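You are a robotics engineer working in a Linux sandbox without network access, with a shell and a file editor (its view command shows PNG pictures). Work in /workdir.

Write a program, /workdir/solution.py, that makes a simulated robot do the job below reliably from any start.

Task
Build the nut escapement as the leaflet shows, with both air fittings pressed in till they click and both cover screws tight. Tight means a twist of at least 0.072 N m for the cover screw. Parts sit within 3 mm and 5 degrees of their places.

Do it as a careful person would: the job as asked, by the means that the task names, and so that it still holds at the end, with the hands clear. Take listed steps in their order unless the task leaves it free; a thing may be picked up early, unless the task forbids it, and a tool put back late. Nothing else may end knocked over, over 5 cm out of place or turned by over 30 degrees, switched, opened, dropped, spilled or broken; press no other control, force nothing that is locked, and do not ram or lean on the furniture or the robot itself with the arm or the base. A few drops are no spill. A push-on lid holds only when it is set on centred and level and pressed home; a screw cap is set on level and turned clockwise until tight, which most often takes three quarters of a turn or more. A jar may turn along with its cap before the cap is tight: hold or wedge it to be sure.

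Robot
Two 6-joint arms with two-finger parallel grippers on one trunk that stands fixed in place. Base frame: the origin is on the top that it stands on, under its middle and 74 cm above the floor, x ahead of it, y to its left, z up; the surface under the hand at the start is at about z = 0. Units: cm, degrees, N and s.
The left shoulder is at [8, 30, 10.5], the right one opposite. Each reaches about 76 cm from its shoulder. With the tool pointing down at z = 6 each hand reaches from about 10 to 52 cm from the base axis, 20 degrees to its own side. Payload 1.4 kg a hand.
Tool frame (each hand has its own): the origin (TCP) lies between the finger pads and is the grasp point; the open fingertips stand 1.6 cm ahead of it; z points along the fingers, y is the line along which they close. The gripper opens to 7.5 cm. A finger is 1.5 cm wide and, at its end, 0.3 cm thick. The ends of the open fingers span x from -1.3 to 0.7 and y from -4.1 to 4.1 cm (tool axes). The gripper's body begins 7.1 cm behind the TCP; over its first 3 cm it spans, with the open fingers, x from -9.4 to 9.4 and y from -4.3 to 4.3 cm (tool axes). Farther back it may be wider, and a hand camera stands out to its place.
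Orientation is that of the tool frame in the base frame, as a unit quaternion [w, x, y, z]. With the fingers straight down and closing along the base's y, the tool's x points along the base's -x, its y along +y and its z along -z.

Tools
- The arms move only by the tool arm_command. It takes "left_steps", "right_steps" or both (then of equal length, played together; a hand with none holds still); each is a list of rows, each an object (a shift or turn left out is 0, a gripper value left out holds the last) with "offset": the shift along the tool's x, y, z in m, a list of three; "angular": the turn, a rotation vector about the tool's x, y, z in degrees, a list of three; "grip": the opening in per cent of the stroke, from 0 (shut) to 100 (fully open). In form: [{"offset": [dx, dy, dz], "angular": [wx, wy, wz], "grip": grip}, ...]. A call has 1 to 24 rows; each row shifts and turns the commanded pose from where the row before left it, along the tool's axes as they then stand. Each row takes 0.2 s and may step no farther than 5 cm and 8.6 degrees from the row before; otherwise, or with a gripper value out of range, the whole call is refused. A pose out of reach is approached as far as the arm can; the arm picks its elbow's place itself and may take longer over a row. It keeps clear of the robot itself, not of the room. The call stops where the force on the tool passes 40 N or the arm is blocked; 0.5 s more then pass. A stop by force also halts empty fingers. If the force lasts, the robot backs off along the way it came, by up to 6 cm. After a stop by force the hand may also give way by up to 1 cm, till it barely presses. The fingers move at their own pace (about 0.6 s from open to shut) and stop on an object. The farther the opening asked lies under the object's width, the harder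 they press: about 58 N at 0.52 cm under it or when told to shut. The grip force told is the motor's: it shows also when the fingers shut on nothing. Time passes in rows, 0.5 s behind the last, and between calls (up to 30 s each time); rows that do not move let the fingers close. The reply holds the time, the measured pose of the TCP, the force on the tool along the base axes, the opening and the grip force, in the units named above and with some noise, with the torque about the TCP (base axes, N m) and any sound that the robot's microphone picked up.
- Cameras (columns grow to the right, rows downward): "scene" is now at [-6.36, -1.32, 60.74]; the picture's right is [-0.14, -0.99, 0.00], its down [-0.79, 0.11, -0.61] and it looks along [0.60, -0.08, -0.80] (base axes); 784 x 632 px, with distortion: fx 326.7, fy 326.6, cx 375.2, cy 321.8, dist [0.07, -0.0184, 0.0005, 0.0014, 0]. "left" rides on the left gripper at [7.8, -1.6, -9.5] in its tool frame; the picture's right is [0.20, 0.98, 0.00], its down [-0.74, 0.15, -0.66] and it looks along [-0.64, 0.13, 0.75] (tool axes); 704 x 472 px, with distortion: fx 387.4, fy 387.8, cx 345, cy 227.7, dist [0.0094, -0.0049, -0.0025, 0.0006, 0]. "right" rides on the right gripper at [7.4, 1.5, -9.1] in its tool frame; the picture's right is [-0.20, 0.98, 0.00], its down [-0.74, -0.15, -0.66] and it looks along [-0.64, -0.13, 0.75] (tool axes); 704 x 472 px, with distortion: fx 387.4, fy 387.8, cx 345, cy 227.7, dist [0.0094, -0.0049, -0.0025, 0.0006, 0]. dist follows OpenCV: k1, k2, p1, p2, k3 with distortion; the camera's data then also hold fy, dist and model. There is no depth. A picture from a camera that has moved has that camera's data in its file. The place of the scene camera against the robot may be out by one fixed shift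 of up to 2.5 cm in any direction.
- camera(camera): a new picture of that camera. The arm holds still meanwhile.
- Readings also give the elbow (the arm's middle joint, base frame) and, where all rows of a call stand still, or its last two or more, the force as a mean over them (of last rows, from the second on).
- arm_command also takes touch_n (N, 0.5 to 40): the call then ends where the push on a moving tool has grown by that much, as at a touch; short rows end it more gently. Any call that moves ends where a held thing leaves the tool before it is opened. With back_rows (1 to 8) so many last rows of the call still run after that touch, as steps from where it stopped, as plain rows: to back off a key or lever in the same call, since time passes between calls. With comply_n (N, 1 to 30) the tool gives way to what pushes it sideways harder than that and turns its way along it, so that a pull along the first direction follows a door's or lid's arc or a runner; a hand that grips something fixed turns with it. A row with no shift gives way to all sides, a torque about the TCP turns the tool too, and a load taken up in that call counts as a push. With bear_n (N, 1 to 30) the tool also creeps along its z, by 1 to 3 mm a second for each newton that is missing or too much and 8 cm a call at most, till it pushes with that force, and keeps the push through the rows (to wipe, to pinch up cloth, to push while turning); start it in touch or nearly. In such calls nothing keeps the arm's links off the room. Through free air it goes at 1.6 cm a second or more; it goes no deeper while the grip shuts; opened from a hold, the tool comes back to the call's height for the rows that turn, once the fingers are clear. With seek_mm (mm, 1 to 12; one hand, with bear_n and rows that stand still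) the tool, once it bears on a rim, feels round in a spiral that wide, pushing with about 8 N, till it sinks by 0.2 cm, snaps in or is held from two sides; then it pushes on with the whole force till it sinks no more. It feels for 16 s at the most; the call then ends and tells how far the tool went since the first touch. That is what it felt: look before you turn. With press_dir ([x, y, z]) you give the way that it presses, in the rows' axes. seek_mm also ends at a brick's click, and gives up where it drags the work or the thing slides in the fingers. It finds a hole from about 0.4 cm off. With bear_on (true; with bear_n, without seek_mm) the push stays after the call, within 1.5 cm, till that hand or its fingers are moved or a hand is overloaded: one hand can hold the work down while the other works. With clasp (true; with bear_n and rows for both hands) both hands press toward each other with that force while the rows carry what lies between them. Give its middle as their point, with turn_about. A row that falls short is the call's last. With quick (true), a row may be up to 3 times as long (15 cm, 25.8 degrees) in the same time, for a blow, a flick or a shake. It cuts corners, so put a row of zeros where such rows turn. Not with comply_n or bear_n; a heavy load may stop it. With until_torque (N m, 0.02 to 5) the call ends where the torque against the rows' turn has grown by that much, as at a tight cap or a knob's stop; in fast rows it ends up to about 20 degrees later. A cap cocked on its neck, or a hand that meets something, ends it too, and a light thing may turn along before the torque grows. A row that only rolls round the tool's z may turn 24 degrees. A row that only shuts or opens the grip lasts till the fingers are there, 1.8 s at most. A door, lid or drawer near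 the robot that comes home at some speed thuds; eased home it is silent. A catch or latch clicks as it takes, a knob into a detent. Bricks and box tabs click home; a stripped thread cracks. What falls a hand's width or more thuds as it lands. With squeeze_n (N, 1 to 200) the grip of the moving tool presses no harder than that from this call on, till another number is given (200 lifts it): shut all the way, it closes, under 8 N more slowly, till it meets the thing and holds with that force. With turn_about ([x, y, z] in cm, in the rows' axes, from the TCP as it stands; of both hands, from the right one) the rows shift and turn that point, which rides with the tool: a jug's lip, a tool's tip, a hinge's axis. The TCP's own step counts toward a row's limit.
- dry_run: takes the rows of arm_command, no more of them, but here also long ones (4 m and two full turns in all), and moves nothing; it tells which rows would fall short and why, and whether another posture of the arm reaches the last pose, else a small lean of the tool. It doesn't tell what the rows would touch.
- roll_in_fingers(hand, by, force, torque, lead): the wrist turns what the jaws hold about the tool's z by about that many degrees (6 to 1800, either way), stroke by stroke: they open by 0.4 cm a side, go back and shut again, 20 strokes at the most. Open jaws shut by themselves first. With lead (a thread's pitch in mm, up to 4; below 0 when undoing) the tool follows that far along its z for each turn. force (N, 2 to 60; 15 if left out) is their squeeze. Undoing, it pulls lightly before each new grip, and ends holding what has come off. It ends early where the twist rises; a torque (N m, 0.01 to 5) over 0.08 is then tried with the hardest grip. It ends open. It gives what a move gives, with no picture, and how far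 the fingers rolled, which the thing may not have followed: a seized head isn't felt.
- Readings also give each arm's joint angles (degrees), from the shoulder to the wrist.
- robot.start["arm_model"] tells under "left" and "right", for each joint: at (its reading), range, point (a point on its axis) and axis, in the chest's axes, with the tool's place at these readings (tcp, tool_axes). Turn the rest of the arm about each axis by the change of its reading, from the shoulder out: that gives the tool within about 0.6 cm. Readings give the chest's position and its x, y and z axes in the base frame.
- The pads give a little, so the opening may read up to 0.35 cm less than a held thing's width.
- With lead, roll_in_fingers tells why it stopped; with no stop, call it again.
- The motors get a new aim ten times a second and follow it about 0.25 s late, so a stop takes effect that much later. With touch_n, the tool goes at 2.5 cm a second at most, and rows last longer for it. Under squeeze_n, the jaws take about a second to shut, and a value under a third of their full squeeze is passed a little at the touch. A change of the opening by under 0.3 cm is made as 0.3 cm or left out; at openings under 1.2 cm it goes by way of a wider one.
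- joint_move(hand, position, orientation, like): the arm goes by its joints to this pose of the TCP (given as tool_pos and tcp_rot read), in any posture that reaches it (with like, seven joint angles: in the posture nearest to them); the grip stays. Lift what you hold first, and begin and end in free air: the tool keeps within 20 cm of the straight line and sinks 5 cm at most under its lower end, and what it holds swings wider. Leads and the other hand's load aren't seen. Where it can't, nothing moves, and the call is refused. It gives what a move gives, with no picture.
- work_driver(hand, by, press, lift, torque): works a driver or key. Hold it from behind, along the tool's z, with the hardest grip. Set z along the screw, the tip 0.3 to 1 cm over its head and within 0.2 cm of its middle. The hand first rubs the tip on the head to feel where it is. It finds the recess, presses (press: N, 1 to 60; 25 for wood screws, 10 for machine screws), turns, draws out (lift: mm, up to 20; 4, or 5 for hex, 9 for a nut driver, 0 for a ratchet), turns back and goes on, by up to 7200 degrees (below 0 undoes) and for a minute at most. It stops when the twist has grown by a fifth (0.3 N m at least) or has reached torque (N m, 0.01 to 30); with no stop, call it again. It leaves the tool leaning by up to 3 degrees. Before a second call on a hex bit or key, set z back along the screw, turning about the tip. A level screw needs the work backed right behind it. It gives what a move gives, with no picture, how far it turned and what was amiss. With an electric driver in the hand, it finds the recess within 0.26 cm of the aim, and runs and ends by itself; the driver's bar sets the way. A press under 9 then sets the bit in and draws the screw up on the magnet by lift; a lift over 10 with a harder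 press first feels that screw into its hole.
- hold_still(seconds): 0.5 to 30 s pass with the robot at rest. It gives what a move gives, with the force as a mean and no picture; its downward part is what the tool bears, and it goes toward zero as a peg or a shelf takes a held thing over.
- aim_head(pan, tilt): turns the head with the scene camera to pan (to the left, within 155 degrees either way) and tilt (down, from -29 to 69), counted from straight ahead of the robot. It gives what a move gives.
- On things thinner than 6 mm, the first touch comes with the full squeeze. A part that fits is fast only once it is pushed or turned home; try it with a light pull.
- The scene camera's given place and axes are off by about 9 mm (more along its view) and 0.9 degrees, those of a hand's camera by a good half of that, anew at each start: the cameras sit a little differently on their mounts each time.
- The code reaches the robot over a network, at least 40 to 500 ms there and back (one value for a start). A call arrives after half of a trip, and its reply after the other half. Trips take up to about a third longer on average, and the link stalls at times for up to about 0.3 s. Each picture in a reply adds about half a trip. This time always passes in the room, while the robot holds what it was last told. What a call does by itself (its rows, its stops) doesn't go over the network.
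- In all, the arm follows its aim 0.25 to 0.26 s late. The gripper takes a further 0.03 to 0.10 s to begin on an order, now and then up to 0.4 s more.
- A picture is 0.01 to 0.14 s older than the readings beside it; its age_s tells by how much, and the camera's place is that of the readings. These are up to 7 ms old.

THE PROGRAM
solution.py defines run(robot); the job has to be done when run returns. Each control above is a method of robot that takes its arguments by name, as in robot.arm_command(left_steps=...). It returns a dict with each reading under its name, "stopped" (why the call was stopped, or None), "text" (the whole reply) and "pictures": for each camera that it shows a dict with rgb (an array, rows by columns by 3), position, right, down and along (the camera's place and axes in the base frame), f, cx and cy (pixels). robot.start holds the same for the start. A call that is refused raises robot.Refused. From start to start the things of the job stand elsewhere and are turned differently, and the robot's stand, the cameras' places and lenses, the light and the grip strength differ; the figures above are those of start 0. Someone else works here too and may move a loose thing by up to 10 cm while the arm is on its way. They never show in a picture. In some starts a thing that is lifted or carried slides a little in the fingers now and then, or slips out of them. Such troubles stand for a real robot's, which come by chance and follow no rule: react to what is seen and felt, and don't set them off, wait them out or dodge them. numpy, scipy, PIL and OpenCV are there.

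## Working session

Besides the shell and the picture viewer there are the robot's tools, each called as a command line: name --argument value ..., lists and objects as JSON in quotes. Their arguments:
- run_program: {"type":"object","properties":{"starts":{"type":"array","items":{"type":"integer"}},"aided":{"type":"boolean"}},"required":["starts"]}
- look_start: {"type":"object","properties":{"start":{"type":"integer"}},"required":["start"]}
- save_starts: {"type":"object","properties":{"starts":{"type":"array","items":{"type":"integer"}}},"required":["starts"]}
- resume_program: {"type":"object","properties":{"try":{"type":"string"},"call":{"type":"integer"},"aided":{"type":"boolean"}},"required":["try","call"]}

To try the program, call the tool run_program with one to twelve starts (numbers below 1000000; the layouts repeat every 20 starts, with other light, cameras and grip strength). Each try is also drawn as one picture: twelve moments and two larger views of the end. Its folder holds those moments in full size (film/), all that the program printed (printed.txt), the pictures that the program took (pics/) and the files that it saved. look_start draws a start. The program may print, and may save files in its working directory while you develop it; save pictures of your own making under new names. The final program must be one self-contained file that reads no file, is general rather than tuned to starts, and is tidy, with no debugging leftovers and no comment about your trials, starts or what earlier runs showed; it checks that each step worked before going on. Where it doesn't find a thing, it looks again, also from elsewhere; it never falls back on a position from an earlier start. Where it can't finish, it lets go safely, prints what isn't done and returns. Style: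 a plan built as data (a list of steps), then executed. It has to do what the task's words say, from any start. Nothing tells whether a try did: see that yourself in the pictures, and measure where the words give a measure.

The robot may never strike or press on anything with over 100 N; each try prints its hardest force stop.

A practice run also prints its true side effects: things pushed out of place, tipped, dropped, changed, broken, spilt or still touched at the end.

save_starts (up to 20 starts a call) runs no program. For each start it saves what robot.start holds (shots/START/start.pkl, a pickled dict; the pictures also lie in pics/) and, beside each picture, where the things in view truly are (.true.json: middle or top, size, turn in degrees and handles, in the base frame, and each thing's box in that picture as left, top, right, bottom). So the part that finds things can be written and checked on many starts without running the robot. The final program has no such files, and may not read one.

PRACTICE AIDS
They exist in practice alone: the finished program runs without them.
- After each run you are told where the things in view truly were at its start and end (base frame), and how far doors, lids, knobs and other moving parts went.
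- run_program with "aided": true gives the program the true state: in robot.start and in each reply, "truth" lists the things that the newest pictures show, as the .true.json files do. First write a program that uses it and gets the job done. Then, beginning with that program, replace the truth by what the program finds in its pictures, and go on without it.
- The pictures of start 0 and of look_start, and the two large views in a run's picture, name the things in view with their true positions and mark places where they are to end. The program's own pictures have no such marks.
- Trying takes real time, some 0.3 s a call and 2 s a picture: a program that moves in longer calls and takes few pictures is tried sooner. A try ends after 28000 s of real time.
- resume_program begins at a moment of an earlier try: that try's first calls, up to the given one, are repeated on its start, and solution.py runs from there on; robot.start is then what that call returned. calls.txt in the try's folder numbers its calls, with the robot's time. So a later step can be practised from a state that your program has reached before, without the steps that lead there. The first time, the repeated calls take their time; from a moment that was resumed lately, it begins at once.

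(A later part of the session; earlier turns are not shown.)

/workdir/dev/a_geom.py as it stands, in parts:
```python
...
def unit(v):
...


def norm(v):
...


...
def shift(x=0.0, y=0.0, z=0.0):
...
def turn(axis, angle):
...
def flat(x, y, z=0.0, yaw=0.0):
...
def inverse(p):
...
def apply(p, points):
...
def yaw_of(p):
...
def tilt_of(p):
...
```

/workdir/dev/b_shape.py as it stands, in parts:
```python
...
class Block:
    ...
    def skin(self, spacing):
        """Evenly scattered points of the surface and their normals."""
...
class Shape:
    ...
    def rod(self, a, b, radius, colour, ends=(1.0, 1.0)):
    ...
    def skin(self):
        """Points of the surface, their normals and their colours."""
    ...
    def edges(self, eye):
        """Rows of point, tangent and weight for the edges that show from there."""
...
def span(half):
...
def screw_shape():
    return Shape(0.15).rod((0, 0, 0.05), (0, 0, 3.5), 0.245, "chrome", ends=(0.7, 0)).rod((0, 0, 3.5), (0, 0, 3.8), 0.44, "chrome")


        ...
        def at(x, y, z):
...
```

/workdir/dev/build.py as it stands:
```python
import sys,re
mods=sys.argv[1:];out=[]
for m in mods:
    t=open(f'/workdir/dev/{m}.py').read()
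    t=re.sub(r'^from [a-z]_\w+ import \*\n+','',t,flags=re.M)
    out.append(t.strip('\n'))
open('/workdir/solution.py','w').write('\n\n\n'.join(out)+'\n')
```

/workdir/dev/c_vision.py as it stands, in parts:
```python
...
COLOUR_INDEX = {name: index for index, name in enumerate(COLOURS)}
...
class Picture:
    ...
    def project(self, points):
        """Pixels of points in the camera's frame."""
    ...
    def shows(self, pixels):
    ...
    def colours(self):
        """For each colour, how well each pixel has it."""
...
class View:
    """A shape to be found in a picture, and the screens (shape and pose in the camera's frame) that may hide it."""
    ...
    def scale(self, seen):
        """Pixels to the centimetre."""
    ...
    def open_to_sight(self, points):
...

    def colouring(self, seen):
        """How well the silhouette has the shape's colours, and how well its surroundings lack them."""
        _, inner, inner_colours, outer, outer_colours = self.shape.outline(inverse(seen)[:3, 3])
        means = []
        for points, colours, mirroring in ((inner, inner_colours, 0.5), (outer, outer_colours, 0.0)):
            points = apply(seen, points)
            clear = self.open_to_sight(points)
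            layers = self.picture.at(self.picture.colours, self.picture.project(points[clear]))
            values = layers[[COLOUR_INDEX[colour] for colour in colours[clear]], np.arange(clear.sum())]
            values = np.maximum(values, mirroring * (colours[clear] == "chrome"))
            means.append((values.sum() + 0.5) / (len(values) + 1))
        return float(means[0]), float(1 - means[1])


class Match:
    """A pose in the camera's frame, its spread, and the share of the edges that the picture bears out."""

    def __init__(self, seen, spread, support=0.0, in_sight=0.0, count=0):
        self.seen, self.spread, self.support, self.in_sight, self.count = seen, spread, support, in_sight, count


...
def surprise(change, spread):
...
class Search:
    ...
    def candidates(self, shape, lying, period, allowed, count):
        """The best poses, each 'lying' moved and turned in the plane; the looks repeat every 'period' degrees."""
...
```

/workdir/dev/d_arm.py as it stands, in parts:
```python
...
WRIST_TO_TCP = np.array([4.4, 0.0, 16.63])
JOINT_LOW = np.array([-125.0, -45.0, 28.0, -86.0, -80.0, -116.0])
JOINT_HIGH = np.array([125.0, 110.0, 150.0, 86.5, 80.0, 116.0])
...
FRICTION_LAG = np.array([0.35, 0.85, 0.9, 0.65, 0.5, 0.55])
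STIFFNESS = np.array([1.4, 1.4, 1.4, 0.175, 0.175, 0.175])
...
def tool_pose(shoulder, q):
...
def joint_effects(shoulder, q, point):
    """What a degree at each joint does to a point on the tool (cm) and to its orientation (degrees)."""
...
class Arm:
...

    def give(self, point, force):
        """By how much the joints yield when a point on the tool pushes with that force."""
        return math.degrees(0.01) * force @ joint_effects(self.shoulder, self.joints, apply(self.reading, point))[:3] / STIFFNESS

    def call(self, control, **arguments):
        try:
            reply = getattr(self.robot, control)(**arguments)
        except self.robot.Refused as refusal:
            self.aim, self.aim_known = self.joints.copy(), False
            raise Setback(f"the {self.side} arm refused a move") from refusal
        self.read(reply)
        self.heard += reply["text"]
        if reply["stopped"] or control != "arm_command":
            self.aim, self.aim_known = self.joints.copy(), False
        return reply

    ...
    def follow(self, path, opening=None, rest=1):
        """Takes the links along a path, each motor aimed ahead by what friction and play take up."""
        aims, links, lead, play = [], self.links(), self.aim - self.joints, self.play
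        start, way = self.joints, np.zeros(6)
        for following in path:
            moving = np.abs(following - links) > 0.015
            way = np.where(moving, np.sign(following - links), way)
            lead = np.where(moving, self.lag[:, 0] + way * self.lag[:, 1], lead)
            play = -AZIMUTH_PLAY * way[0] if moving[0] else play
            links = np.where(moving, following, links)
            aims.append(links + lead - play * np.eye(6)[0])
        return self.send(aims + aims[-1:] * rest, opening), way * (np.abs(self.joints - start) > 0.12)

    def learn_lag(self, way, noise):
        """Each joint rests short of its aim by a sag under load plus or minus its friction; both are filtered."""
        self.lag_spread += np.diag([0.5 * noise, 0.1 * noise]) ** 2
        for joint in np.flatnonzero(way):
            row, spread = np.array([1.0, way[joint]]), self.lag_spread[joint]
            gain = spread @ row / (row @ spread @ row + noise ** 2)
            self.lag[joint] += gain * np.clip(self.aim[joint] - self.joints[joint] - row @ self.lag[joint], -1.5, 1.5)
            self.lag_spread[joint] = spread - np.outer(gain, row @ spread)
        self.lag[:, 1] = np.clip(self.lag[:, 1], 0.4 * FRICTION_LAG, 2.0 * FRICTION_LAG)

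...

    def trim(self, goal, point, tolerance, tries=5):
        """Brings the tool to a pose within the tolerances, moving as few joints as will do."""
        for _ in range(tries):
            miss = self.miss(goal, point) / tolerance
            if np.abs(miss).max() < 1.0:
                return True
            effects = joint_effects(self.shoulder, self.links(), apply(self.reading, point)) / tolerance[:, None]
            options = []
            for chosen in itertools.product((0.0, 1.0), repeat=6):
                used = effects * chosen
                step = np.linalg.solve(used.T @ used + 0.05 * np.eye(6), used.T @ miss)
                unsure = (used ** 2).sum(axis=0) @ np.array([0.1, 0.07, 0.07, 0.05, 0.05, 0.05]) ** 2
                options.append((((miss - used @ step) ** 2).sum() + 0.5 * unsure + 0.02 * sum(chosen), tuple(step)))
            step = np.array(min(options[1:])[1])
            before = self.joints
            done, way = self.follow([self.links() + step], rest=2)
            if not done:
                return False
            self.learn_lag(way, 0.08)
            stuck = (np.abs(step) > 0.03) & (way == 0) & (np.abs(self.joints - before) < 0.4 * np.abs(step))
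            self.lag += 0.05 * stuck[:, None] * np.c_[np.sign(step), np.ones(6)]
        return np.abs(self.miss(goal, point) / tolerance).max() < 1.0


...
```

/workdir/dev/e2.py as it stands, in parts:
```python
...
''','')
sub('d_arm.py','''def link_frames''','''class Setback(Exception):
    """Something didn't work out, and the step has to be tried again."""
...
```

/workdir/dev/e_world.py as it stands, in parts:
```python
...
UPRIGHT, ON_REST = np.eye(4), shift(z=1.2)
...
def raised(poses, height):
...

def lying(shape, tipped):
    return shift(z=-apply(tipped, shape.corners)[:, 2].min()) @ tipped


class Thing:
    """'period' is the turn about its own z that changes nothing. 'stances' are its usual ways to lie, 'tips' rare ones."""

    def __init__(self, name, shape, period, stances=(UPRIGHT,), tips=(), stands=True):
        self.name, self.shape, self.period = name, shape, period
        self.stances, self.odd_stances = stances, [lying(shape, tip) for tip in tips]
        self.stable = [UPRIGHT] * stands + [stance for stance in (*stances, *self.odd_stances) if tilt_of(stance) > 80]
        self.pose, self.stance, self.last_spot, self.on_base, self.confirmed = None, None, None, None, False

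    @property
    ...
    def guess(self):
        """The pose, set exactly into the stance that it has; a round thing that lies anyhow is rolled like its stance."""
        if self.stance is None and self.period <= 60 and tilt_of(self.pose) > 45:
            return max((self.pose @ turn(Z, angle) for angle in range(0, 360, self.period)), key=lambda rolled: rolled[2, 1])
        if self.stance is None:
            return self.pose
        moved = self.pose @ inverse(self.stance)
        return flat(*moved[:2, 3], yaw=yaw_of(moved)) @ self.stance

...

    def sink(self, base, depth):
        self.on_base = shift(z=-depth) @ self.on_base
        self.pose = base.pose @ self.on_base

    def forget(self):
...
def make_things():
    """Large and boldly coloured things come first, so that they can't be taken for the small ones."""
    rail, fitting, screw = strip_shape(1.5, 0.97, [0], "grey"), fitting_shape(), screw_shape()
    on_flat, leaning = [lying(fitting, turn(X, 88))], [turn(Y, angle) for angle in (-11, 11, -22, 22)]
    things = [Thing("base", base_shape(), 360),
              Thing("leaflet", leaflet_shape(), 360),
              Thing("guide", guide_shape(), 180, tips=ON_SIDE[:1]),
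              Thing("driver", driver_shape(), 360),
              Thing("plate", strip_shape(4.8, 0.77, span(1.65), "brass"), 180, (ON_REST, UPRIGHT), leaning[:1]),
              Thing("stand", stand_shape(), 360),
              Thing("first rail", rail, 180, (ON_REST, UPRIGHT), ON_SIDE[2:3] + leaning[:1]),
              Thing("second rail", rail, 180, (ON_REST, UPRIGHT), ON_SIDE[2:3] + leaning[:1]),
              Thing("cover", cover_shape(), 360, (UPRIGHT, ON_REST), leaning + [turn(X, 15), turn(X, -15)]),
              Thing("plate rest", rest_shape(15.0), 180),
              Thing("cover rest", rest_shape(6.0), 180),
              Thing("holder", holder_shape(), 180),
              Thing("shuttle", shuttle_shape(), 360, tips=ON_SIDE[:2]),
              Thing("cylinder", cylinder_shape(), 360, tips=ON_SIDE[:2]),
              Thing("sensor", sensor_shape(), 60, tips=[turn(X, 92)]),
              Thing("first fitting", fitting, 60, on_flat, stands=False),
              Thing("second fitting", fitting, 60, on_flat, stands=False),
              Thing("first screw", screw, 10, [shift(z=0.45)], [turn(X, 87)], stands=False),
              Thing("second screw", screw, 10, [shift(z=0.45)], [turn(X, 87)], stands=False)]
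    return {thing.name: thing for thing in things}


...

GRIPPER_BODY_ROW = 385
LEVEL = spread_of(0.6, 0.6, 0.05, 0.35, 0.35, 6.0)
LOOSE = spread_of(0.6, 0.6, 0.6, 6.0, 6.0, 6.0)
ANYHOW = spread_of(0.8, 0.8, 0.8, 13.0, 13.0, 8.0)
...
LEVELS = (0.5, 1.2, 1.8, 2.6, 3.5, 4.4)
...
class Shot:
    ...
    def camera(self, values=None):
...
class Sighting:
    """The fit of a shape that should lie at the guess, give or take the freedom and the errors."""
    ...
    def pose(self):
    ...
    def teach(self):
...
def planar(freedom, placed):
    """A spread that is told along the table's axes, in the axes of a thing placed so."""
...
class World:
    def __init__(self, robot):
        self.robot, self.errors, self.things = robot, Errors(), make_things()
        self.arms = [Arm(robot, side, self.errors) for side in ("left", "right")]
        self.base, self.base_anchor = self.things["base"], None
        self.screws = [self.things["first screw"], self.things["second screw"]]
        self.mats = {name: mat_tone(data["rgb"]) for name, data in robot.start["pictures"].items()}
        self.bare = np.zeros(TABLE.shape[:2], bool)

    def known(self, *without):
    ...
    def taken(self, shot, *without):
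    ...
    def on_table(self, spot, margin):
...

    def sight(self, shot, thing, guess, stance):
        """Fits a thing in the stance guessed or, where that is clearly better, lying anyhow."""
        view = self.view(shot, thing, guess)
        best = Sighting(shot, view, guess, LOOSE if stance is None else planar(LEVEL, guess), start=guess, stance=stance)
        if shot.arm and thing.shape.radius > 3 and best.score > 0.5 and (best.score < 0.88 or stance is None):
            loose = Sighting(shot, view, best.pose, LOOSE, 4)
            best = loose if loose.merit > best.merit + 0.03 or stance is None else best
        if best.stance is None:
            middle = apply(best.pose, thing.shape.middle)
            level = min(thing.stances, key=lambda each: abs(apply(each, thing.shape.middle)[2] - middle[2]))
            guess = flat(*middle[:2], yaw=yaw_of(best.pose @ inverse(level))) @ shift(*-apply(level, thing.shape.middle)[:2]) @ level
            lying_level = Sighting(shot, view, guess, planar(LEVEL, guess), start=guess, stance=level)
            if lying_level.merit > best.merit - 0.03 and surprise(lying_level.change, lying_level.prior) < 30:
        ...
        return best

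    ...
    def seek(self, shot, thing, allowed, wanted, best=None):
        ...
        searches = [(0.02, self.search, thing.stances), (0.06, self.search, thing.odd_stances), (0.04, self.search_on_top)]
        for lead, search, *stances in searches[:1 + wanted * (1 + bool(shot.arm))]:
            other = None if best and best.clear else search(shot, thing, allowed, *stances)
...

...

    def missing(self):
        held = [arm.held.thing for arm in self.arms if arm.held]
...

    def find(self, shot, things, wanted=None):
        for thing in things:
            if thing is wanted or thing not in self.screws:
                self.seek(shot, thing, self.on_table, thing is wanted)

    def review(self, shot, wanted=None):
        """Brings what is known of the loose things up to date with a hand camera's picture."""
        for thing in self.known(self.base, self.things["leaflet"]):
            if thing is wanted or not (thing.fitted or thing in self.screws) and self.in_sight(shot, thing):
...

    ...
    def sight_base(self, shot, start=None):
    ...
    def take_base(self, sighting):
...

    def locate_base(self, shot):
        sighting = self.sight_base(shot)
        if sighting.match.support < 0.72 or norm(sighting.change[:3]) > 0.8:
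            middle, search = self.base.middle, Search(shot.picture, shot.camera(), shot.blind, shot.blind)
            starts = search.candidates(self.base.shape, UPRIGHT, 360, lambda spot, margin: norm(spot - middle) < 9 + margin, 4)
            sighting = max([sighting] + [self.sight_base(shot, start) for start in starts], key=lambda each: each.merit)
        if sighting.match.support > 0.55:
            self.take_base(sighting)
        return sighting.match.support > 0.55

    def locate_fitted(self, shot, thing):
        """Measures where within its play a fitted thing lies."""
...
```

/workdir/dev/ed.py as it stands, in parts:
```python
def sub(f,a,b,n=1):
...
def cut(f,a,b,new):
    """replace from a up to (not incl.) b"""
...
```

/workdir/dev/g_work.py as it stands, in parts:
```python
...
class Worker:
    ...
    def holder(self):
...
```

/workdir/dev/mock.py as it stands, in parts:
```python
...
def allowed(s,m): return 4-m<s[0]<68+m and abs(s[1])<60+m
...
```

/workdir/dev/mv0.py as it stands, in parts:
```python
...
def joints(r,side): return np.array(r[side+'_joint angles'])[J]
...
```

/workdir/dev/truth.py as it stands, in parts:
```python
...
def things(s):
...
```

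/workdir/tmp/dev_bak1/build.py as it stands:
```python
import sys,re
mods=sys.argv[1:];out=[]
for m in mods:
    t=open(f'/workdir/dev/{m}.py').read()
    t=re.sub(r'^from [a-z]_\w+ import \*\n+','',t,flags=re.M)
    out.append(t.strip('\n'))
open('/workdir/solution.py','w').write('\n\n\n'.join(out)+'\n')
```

View /workdir/tmp/a.png

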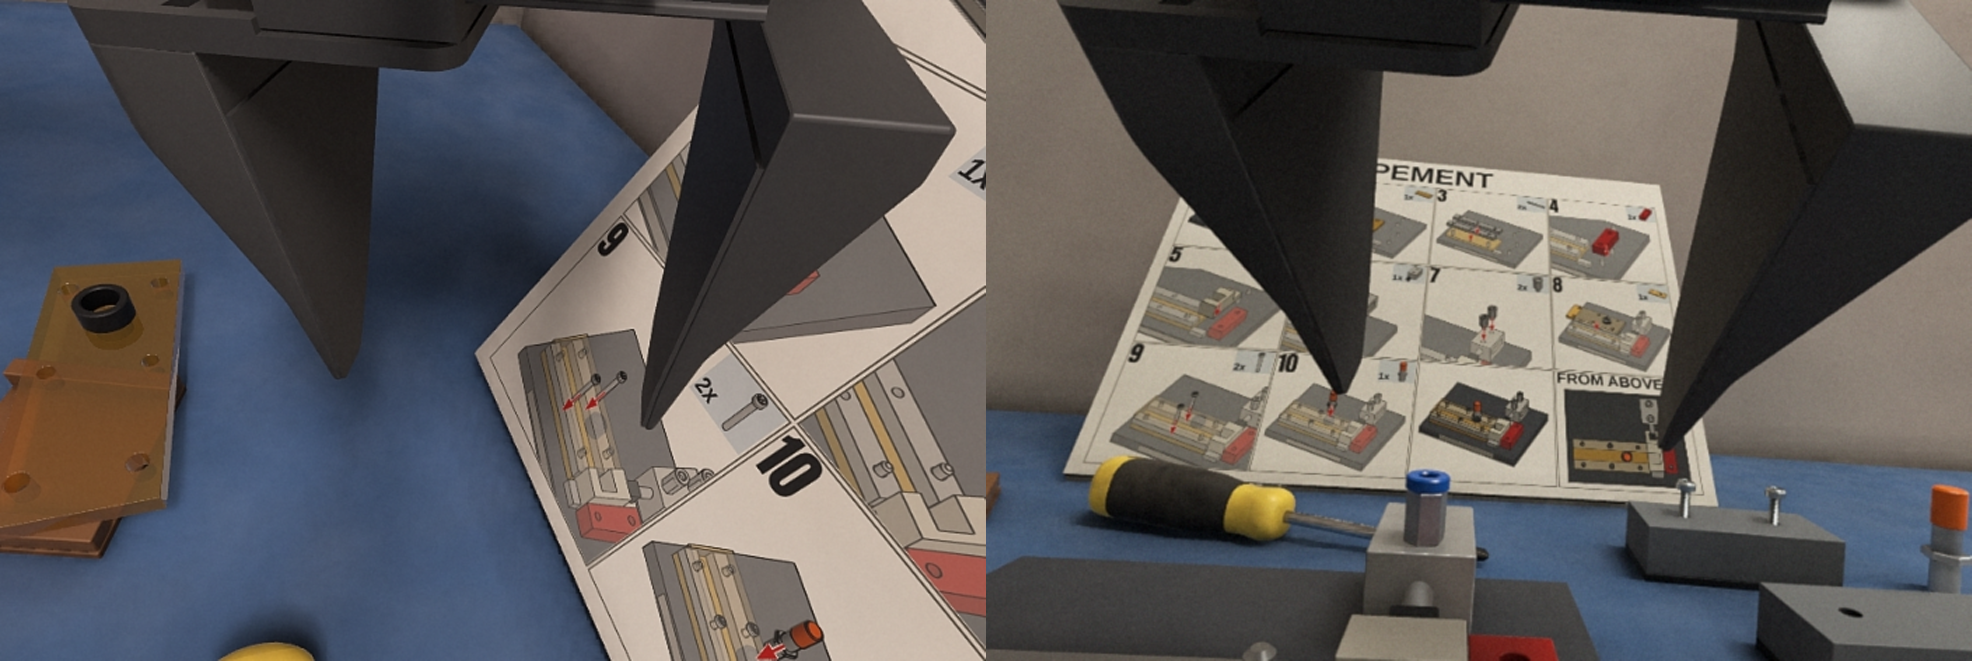

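```bash
cd /workdir/dev; cp -r /workdir/dev /workdir/tmp/dev_bak2; cat ed.py; cat > e1.py <<'E'
from ed import *
sub('b_shape.py','''    return Shape(0.15).rod((0, 0, 0.05), (0, 0, 3.5), 0.245, "chrome", ends=(0.7, 0)).rod((0, 0, 3.5), (0, 0, 3.8), 0.44, "chrome")''',
'''    shape = Shape(0.15).rod((0, 0, 0.05), (0, 0, 3.5), 0.245, "chrome", ends=(2.5, 0))
    return shape.rod((0, 0, 3.5), (0, 0, 3.8), 0.44, "chrome")''')
cut('c_vision.py','    def colouring(self, seen):','class Match:','''    def has_colours(self, seen, points, colours):
        """How well the points that are in sight show their colours, and those colours."""
        points = apply(seen, points)
        clear = self.open_to_sight(points)
        layers = self.picture.at(self.picture.colours, self.picture.project(points[clear]))
        return layers[[COLOUR_INDEX[colour] for colour in colours[clear]], np.arange(clear.sum())], colours[clear]

    def colouring(self, seen):
        """How well the silhouette has the shape's colours, its surroundings lack them, and the worst of them shows."""
        outline = self.shape.outline(inverse(seen)[:3, 3])
        (inner, colours), (outer, _) = self.has_colours(seen, *outline[1:3]), self.has_colours(seen, *outline[3:])
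        inner = np.maximum(inner, 0.5 * (colours == "chrome"))
        parts = [inner, 1 - outer] + [inner[colours == colour] for colour in set(colours)]
        means = [float(part.sum() + 0.5) / (len(part) + 1) for part in parts]
        return means[0], means[1], min(means[2:], default=0.0)

    def borrowed(self, seen):
        """The share of the edges in sight that run along edges of the screens."""
        _, weights, pixels, normals, _ = self.edges(seen)
        shared, reach = np.zeros(len(pixels), bool), 0.8 + 0.08 * self.scale(seen)
        for shape, placed in self.screens:
            _, _, others, their_normals, _ = View(self.picture, shape).edges(placed)
            offsets = others - pixels[:, None]
            shared |= ((np.abs((offsets * normals[:, None]).sum(axis=2)) < reach) & (np.abs(normals @ their_normals.T) > 0.97)
                       & (np.linalg.norm(offsets, axis=2) < reach + 0.25 * self.scale(seen))).any(axis=1)
        return float(weights @ shared / max(weights.sum(), 1.0))


''')
sub('d_arm.py','-45.0, 28.0,','-45.0, 38.0,')
cut('d_arm.py','    def give(self, point, force):','    def call(self','''    def give(self, links, point):
        """By how much the joints yield to each newton that pulls a point on the tool down."""
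        point = apply(tool_pose(self.shoulder, links), point)
        return -math.degrees(0.01) * joint_effects(self.shoulder, links, point)[2] / STIFFNESS

    def sag(self, links):
        """By how much the joints yield to the weight of what the hand holds."""
        return self.held.thing.weight * self.give(links, apply(self.held.pose, self.held.thing.shape.middle)) if self.held else 0.0

''')
sub('d_arm.py','''each motor aimed ahead by what friction and play take up."""
        aims, links, lead, play = [], self.links(), self.aim - self.joints, self.play''','''each motor aimed ahead by what friction, play and the load take up."""
        aims, links, play = [], self.links(), self.play
        lead = self.aim - self.joints + self.sag(links)''')
sub('d_arm.py','aims.append(links + lead - play * np.eye(6)[0])','aims.append(links + lead - self.sag(links) - play * np.eye(6)[0])')
sub('d_arm.py','''by a sag under load plus or minus its friction; both are filtered."""
''','''by an offset plus or minus its friction; both are filtered."""
        short = self.aim - self.joints + self.sag(self.joints)
''')
sub('d_arm.py','np.clip(self.aim[joint] - self.joints[joint] - row @ self.lag[joint], -1.5, 1.5)','np.clip(short[joint] - row @ self.lag[joint], -1.5, 1.5)')
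sub('d_arm.py','''        self.lag[:, 1] = np.clip(self.lag[:, 1], 0.4 * FRICTION_LAG, 2.0 * FRICTION_LAG)''','''        self.lag = np.clip(self.lag, np.c_[np.full(6, -2.0), 0.4 * FRICTION_LAG], np.c_[np.full(6, 2.0), 2.0 * FRICTION_LAG])''')
sub('d_arm.py','''            if np.abs(miss).max() < 1.0:
                return True
''','''            if np.abs(miss).max() < 1.0 or self.is_far_from(goal):
                break
''')
sub('d_arm.py','''    def trim(self''','''    def is_far_from(self, goal):
        miss = self.miss(goal, np.zeros(3))
        return norm(miss[:3]) > 1.3 or norm(miss[3:]) > 7.0

    def trim(self''')
E
python3 e1.py; grep -n "give\|colouring" *.py | grep -v "^t[0-9]\|^e1\|^vis0\|^p[0-9]"
```

```text
def sub(f,a,b,n=1):
    f='/workdir/dev/'+f
    t=open(f).read();assert t.count(a)>=1,(f,a);assert n==0 or t.count(a)==1,('many',f,a);open(f,'w').write(t.replace(a,b))
def cut(f,a,b,new):
    """replace from a up to (not incl.) b"""
    f='/workdir/dev/'+f
    t=open(f).read();assert t.count(a)==1,(t.count(a),a);i=t.index(a);j=t.index(b,i+1) if b else len(t);open(f,'w').write(t[:i]+new+t[j:])
c_vision.py:153:    def colouring(self, seen):
d_arm.py:139:    def give(self, links, point):
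d_arm.py:146:        return self.held.thing.weight * self.give(links, apply(self.held.pose, self.held.thing.shape.middle)) if self.held else 0.0
e2.py:167:        start, give, arm.heard = arm.links(), arm.give(arm.held.pose[:3, 3], -Z), ""''','''till it clicks."""
e2.py:168:        start, give = arm.links(), arm.give(arm.held.pose[:3, 3], -Z)''')
e_world.py:139:    """The fit of a shape that should lie at the guess, give or take the freedom and the errors."""
e_world.py:153:        self.inner, self.outer = view.colouring(self.match.seen)
e_world.py:369:        return False, shot.camera() @ loose.seen if loose.support > 0.7 and view.colouring(loose.seen)[0] > 0.5 else None
g_work.py:421:        start, give = arm.links(), arm.give(arm.held.pose[:3, 3], -Z)
g_work.py:423:            self.insist(arm, arm.follow([start + force * give for force in np.linspace(low, high, 4)[1:]], rest=2)[0])
g_work.py:426:        self.insist(arm, arm.follow([start + force * give for force in np.linspace(high, 2.0, 5)[1:]])[0])
```

```bash
cd /workdir/dev; cat > e1.py <<'E'
from ed import *
f='e_world.py'
sub(f,'''def lying(shape, tipped):
    return shift(z=-apply(tipped, shape.corners)[:, 2].min()) @ tipped
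''','''def lying(shape, tipped):
    return shift(z=-apply(tipped, shape.corners)[:, 2].min()) @ tipped


def in_stance(shape, placed, stance):
    """The pose in that stance that is most like the given one."""
    middle = apply(placed, shape.middle)
    return flat(*middle[:2], yaw=yaw_of(placed @ inverse(stance))) @ shift(*-apply(stance, shape.middle)[:2]) @ stance


def within(point, reach):
    return lambda spot, margin: norm((spot - point)[:2]) < reach + margin
''')
sub(f,'''stands=True):
        self.name, self.shape, self.period = name, shape, period''','''stands=True, weight=0.0):
        self.name, self.shape, self.period, self.weight = name, shape, period, weight''')
sub(f,'''        self.pose, self.stance, self.last_spot, self.on_base, self.confirmed = None, None, None, None, False
''','''        self.pose, self.stance, self.last_spot, self.on_base = None, None, None, None
        self.confirmed, self.lifted = False, False
''')
cut(f,'''        if self.stance is None:
            return self.pose
        moved''','    def sink','''        return self.pose if self.stance is None else in_stance(self.shape, self.pose, self.stance)

    def nearest_turn(self, other):
        """Of the poses that are as good as its own, the one most like the other."""
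        turns = [self.pose @ turn(Z, angle) for angle in range(0, 360, self.period if self.period > 60 else 1)]
        return max(turns, key=lambda turned: np.trace(turned[:3, :3].T @ other[:3, :3]))

''')
sub(f,'(ON_REST, UPRIGHT), leaning[:1]),','(ON_REST, UPRIGHT), leaning[:1], weight=3.9),')
sub(f,'ON_SIDE[2:3] + leaning[:1]),','ON_SIDE[2:3] + leaning[:1], weight=1.0),',0)
sub(f,'''        self.inner, self.outer = view.colouring(self.match.seen)
        self.score = 0.55 * self.match.support + 0.33 * self.inner + 0.12 * self.outer
        self.merit = self.score * (0.75 + 0.25 * self.match.in_sight)
        self.good = self.score > 0.68 and self.inner > 0.4 and self.match.in_sight > 0.3
''','''        self.inner, self.outer, self.palest = view.colouring(self.match.seen)
        self.near = view.scale(self.match.seen) > NEAR
        self.score = 0.55 * self.match.support + 0.33 * self.inner + 0.12 * self.outer
        self.merit = self.score * (0.75 + 0.25 * self.match.in_sight)
        self.good = self.score > 0.68 and self.inner > 0.4 and self.match.in_sight > 0.3 and self.palest >= 0.2 * self.near
''')
sub(f,'GRIPPER_BODY_ROW = 385\n','GRIPPER_BODY_ROW = 385\nNEAR = 11.0\n')
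sub(f,'''        self.screws = [self.things["first screw"], self.things["second screw"]]''','''        self.holder, self.screws = self.things["holder"], [self.things["first screw"], self.things["second screw"]]''')
cut(f,'    def sight(self, shot, thing, guess, stance):','    def missing(self):','''    def gaps(self, thing, placed):
        """How far each point of a thing placed so is from the table and the other things."""
        points = apply(placed, thing.shape.skin[0])
        others = [other for other in self.known(thing) if norm(other.middle - points[0]) < other.shape.radius + 2 * thing.shape.radius]
        return np.min([points[:, 2] + 0.3] + [other.shape.gap(apply(inverse(other.pose), points)) for other in others], axis=0)

    def clashes(self, thing, sighting):
        """Whether the sighting puts the thing partly inside another."""
        placed = sighting.pose if sighting.stance is None else in_stance(thing.shape, sighting.pose, sighting.stance)
        return (self.gaps(thing, placed) < -0.25).mean() > 0.1

    def believable(self, thing, sighting):
        bare_shank = thing not in self.screws or sighting.match.in_sight > 0.7 and sighting.match.support > 0.7
        return sighting.good and bare_shank and not self.clashes(thing, sighting) and sighting.view.borrowed(sighting.match.seen) < 0.45

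    def sight(self, shot, thing, guess, stance):
        """Fits a thing in the stance guessed or, where that is clearly better, lying anyhow."""
        view = self.view(shot, thing, guess)
        best = Sighting(shot, view, guess, LOOSE if stance is None else planar(LEVEL, guess), start=guess, stance=stance)
        if shot.arm and thing.shape.radius > 3 and best.score > 0.5:
            unfit = stance is None or self.clashes(thing, best)
            loose = Sighting(shot, view, best.pose, LOOSE, 4) if unfit or best.score < 0.88 else best
            best = loose if unfit or loose.merit > best.merit + 0.03 else best
        if best.stance is None:
            height = apply(best.pose, thing.shape.middle)[2]
            stance = min((*thing.stances, *thing.stable), key=lambda each: abs(apply(each, thing.shape.middle)[2] - height)
                         + norm(each[2, :3] - best.pose[2, :3]) * (thing.period > 60))
            guess = in_stance(thing.shape, best.pose, stance)
            level = Sighting(shot, view, guess, planar(LEVEL, guess), start=guess, stance=stance)
            if level.merit > best.merit - 0.03 and surprise(level.change, level.prior) < 30 and not self.clashes(thing, level):
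                return level
        return best

    def search(self, shot, thing, allowed, stances):
        """The best sighting of a thing in one of the stances on the allowed part of the table, if there is a good one."""
        search, options = Search(shot.picture, shot.camera(), self.taken(shot, thing), shot.blind), [(0.0, None)]
        for rank, stance in enumerate(stances):
            period = thing.period if tilt_of(stance) < 1 else 360
            for guess in search.candidates(thing.shape, stance, period, allowed, 4):
                sighting = self.sight(shot, thing, guess, None if 3 < tilt_of(stance) < 80 else stance)
                options.append((self.believable(thing, sighting) * (sighting.merit - 0.02 * (rank > 0)), sighting))
        return max(options, key=lambda option: option[0])[1]

    def search_on_top(self, shot, thing, allowed):
        """The best sighting of a thing that has fallen onto others and lies anyhow, if there is a clear one."""
        unlike = [other for other in self.known() if other.shape is not thing.shape]
        search, rough = Search(shot.picture, shot.camera(), self.taken(shot, thing, *unlike), shot.blind), []
        self.locate_base(shot, False)
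        for level, stance in itertools.product(LEVELS, thing.stable):
            props = [within(other.middle, other.shape.radius + thing.shape.radius / 2)
                     for other in self.known(thing, self.leaflet) if other.top > level - 0.3]

            def propped(spot, margin):
                return allowed(spot, margin) and any(prop(spot, margin) for prop in props)

            for guess in search.candidates(thing.shape, raised(stance, level), thing.period if stance is UPRIGHT else 360, propped, 2):
                rough.append(Sighting(shot, self.view(shot, thing, guess), guess, LOOSE, start=guess))
        for _ in range(2):
            rough = sorted(rough, key=lambda each: -each.merit - 0.1 * self.believable(thing, each))[:3]
            rough += [Sighting(shot, each.view, each.pose, ANYHOW, 10) for each in rough if not each.clear]
        return max((each for each in rough if each.near and each.clear and self.believable(thing, each)
                    and self.gaps(thing, each.pose).min() < 1.0), key=lambda each: each.merit, default=None)

    def seek(self, shot, thing, allowed, wanted, best=None):
        """Searches for a thing as it usually lies and, if it is wanted, in rarer and rarer ways till it shows clearly."""
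        searches = [(0.02, self.search, thing.stances), (0.06, self.search, thing.odd_stances), (0.04, self.search_on_top)]
        if thing in self.screws and self.in_holder(shot, thing):
            return
        for lead, search, *stances in searches[thing in self.screws:1 + wanted * (1 + bool(shot.arm and thing.lifted))]:
            other = None if best and best.clear else search(shot, thing, allowed, *stances)
            if other and not (best and best.good and best.merit + lead > other.merit):
                best = other
        if best and best.good:
            self.accept(thing, best)
        else:
            thing.forget()

    def accept(self, thing, sighting):
        if sighting.shot.arm and sighting.stance is not None and sighting.score > 0.85 and thing.shape.radius > 3:
            sighting.teach()
        moved = thing.pose is None or norm((thing.pose - sighting.pose)[:3, 3]) > 0.7
        thing.pose, thing.stance, thing.confirmed = sighting.pose, sighting.stance, sighting.near
        if thing.stance is None and thing.period <= 60 and tilt_of(thing.pose) > 60:
            self.bring_to_rest(thing, sighting.shot)
        if thing is self.holder and moved:
            for screw, hole in zip(self.screws, self.holes()):
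                screw.pose = screw.pose if screw.lifted else hole

    def bring_to_rest(self, thing, shot):
        """A picture hardly tells how far off a small thing is; it lies where it first touches something."""
        ray = unit(thing.middle - shot.camera()[:3, 3])
        for placed in (shift(*ray * distance) @ thing.pose for distance in np.arange(-1.0, 1.2, 0.05)):
            if self.gaps(thing, placed).min() < 0.02 or apply(placed, thing.shape.corners)[:, 2].min() < 0:
                thing.pose = placed
                break

    def holes(self):
        return [self.holder.pose @ shift(x, 0, 0.45) for x in span(2.2)]

    def in_holder(self, shot, screw):
        """Whether the picture shows the screw standing in the holder."""
        if self.holder.pose is not None and self.in_sight(shot, self.holder):
            self.check(shot, self.holder, False)
        if self.holder.pose is not None and self.in_sight(shot, self.holder):
            spot = screw.last_spot if screw.pose is None else screw.middle
            for hole in sorted(self.holes(), key=lambda each: 0 if spot is None else norm(each[:3, 3] - spot)):
                stands, placed = self.shows(shot, screw, hole)
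                if stands:
                    screw.pose, screw.stance, screw.confirmed = placed, None, False
                    return True
        return False

    def check(self, shot, thing, wanted=True):
        """Looks whether a thing is still about where it was, and forgets it if not."""
        if thing.fitted:
            return self.locate_base(shot) and self.locate_fitted(shot, thing)
        sighting = self.sight(shot, thing, thing.guess(), thing.stance) if thing.confirmed else None
        self.seek(shot, thing, within(thing.middle, 3.0), wanted, sighting)

    def in_sight(self, shot, thing):
        seen = inverse(shot.camera()) @ thing.pose
        view = self.view(shot, thing, thing.pose)
        return view.scale(seen) > NEAR and view.edges(seen)[4] > 0.45

''')
sub(f,'''    def find(self, shot, things, wanted=None):
        for thing in things:
            if thing is wanted or thing not in self.screws:
                self.seek(shot, thing, self.on_table, thing is wanted)
''','''    def find(self, shot, things, wanted=None):
        """Searches the whole picture, but for the spot where a closer look has already missed the thing."""
        for thing in things:
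            missed = within(thing.last_spot, 2.0) if thing.last_spot is not None and not shot.arm else lambda *_: False
            if thing is wanted or thing not in self.screws:
                self.seek(shot, thing, lambda spot, margin: self.on_table(spot, margin) and not missed(spot, -margin), thing is wanted)
''')
sub(f,'self.known(self.base, self.things["leaflet"])','self.known(self.base, self.leaflet)')
sub(f,'self.base, self.base_anchor = self.things["base"], None','self.base, self.leaflet, self.base_anchor = self.things["base"], self.things["leaflet"], None')
sub(f,'''    def locate_base(self, shot):
        sighting = self.sight_base(shot)
        if sighting.match.support < 0.72 or norm(sighting.change[:3]) > 0.8:
            middle, search = self.base.middle, Search(shot.picture, shot.camera(), shot.blind, shot.blind)
            starts = search.candidates(self.base.shape, UPRIGHT, 360, lambda spot, margin: norm(spot - middle) < 9 + margin, 4)
            sighting = max([sighting] + [self.sight_base(shot, start) for start in starts], key=lambda each: each.merit)
        if sighting.match.support > 0.55:
            self.take_base(sighting)
        return sighting.match.support > 0.55
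''','''    def locate_base(self, shot, aimed_at=True):
        sighting = self.sight_base(shot)
        if aimed_at and (sighting.match.support < 0.72 or norm(sighting.change[:3]) > 0.8):
            search = Search(shot.picture, shot.camera(), shot.blind, shot.blind)
            starts = search.candidates(self.base.shape, UPRIGHT, 360, within(self.base.middle, 9.0), 4)
            sighting = max([sighting] + [self.sight_base(shot, start) for start in starts], key=lambda each: each.merit)
        found = sighting.match.support > 0.55 if aimed_at else sighting.match.support > 0.75 and sighting.match.in_sight > 0.4
        if found:
            self.take_base(sighting)
        return found
''')
sub(f,'''screw, 10, [shift(z=0.45)], [turn(X, 87)], stands=False)''','''screw, 10, [], [turn(X, 87)], stands=False)''',0)
sub(f,'searches[thing in self.screws:1 + wanted','searches[:1 + wanted')
E
python3 e1.py; python3 -c "import e_world"
```

```text
(no output)
```

```bash
cd /workdir/dev; wc -l *.py | tail -80; cat b.sh; cat a_geom.py
```

```text
   208 e1.py
   269 e2.py
    19 e3.py
   431 e_world.py
     7 ed.py
   276 f_plan.py
    61 fake.py
   522 g_work.py
    50 h_run.py
    42 kin0.py
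    18 m_base.py
    55 m_fing.py
    38 m_fing2.py
    21 m_p2.py
    74 m_parts.py
     9 mo.py
    55 mock.py
    18 mont.py
     6 mv.py
    58 mv0.py
    15 p1.py
    28 p2.py
    39 p3.py
    47 p4.py
    19 p5.py
    24 p6.py
    20 p7.py
     8 parse4.py
    41 q1.py
    13 reach.py
    13 rect.py
    19 st.py
    11 t1.py
    24 t10.py
    11 t11.py
    16 t12.py
    26 t13.py
     6 t14.py
    18 t15.py
    22 t16.py
    46 t17.py
     8 t18.py
    10 t19.py
    10 t2.py
    31 t20.py
    13 t21.py
    11 t22.py
    28 t23.py
    18 t24.py
    16 t25.py
    31 t3.py
    10 t30.py
    14 t31.py
    12 t32.py
    12 t33.py
    16 t34.py
     6 t35.py
    11 t36.py
     4 t37.py
    19 t38.py
     8 t39.py
    17 t4.py
     9 t40.py
    11 t41.py
    11 t42.py
    13 t43.py
    10 t44.py
     8 t45.py
    20 t46.py
    21 t47.py
    13 t48.py
    28 t5.py
    13 t6.py
    30 t7.py
    18 t8.py
    27 t9.py
     6 truth.py
   141 vis0.py
    88 x_debug.py
  4585 total
cd /workdir/dev; python3 build.py a_geom b_shape c_vision d_arm e_world f_plan g_work h_run x_debug "$@"; cd /workdir/tmp; python3 -c "
import sys;sys.path.insert(0,'..');import solution"
import functools
import itertools
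import math

import cv2
import numpy as np
from scipy.ndimage import maximum_filter
from scipy.spatial import ConvexHull
from scipy.spatial.transform import Rotation


# ---------------------------------------------------------------------------
# Poses: 4 x 4 matrices, lengths in cm, angles in degrees
# ---------------------------------------------------------------------------

X, Y, Z = np.eye(3)


def unit(v):
    v = np.asarray(v, float)
    return v / np.maximum(np.linalg.norm(v, axis=-1, keepdims=True), 1e-12)


def norm(v):
    return float(np.linalg.norm(v))


def wrap(angle):
    return (angle + 180.0) % 360.0 - 180.0


def rotation(vector):
    return cv2.Rodrigues(np.radians(np.asarray(vector, float)))[0]


def rotation_vector(matrix):
    return Rotation.from_matrix(matrix[:3, :3]).as_rotvec(degrees=True)


def pose(position=(0, 0, 0), matrix=None):
    result = np.eye(4)
    result[:3, 3] = position
    if matrix is not None:
        result[:3, :3] = matrix
    return result


def shift(x=0.0, y=0.0, z=0.0):
    return pose((x, y, z))


def turn(axis, angle):
    return pose(matrix=rotation(np.asarray(axis, float) * angle))


def flat(x, y, z=0.0, yaw=0.0):
    return shift(x, y, z) @ turn(Z, yaw)


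def inverse(p):
    return pose(-p[:3, :3].T @ p[:3, 3], p[:3, :3].T)


def apply(p, points):
    return np.asarray(points, float) @ p[:3, :3].T + p[:3, 3]


def twist_of(p):
    return np.r_[p[:3, 3], rotation_vector(p)]


def from_twist(twist):
    return pose(twist[:3], rotation(twist[3:]))


def yaw_of(p):
    return math.degrees(math.atan2(p[1, 0] - p[0, 1], p[0, 0] + p[1, 1]))


def angle_between(a, b):
    return math.degrees(math.acos(np.clip(unit(a) @ unit(b), -1.0, 1.0)))


def tilt_of(p):
    return angle_between(p[:3, 2], Z)


def swing(a, b):
    """The smallest rotation that takes direction a to direction b."""
    return rotation(unit(np.cross(a, b) + 1e-12) * angle_between(a, b))


def between(a, b, share):
    step = rotation_vector(a[:3, :3].T @ b[:3, :3])
    return pose(a[:3, 3] + share * (b[:3, 3] - a[:3, 3]), a[:3, :3] @ rotation(share * step))
```

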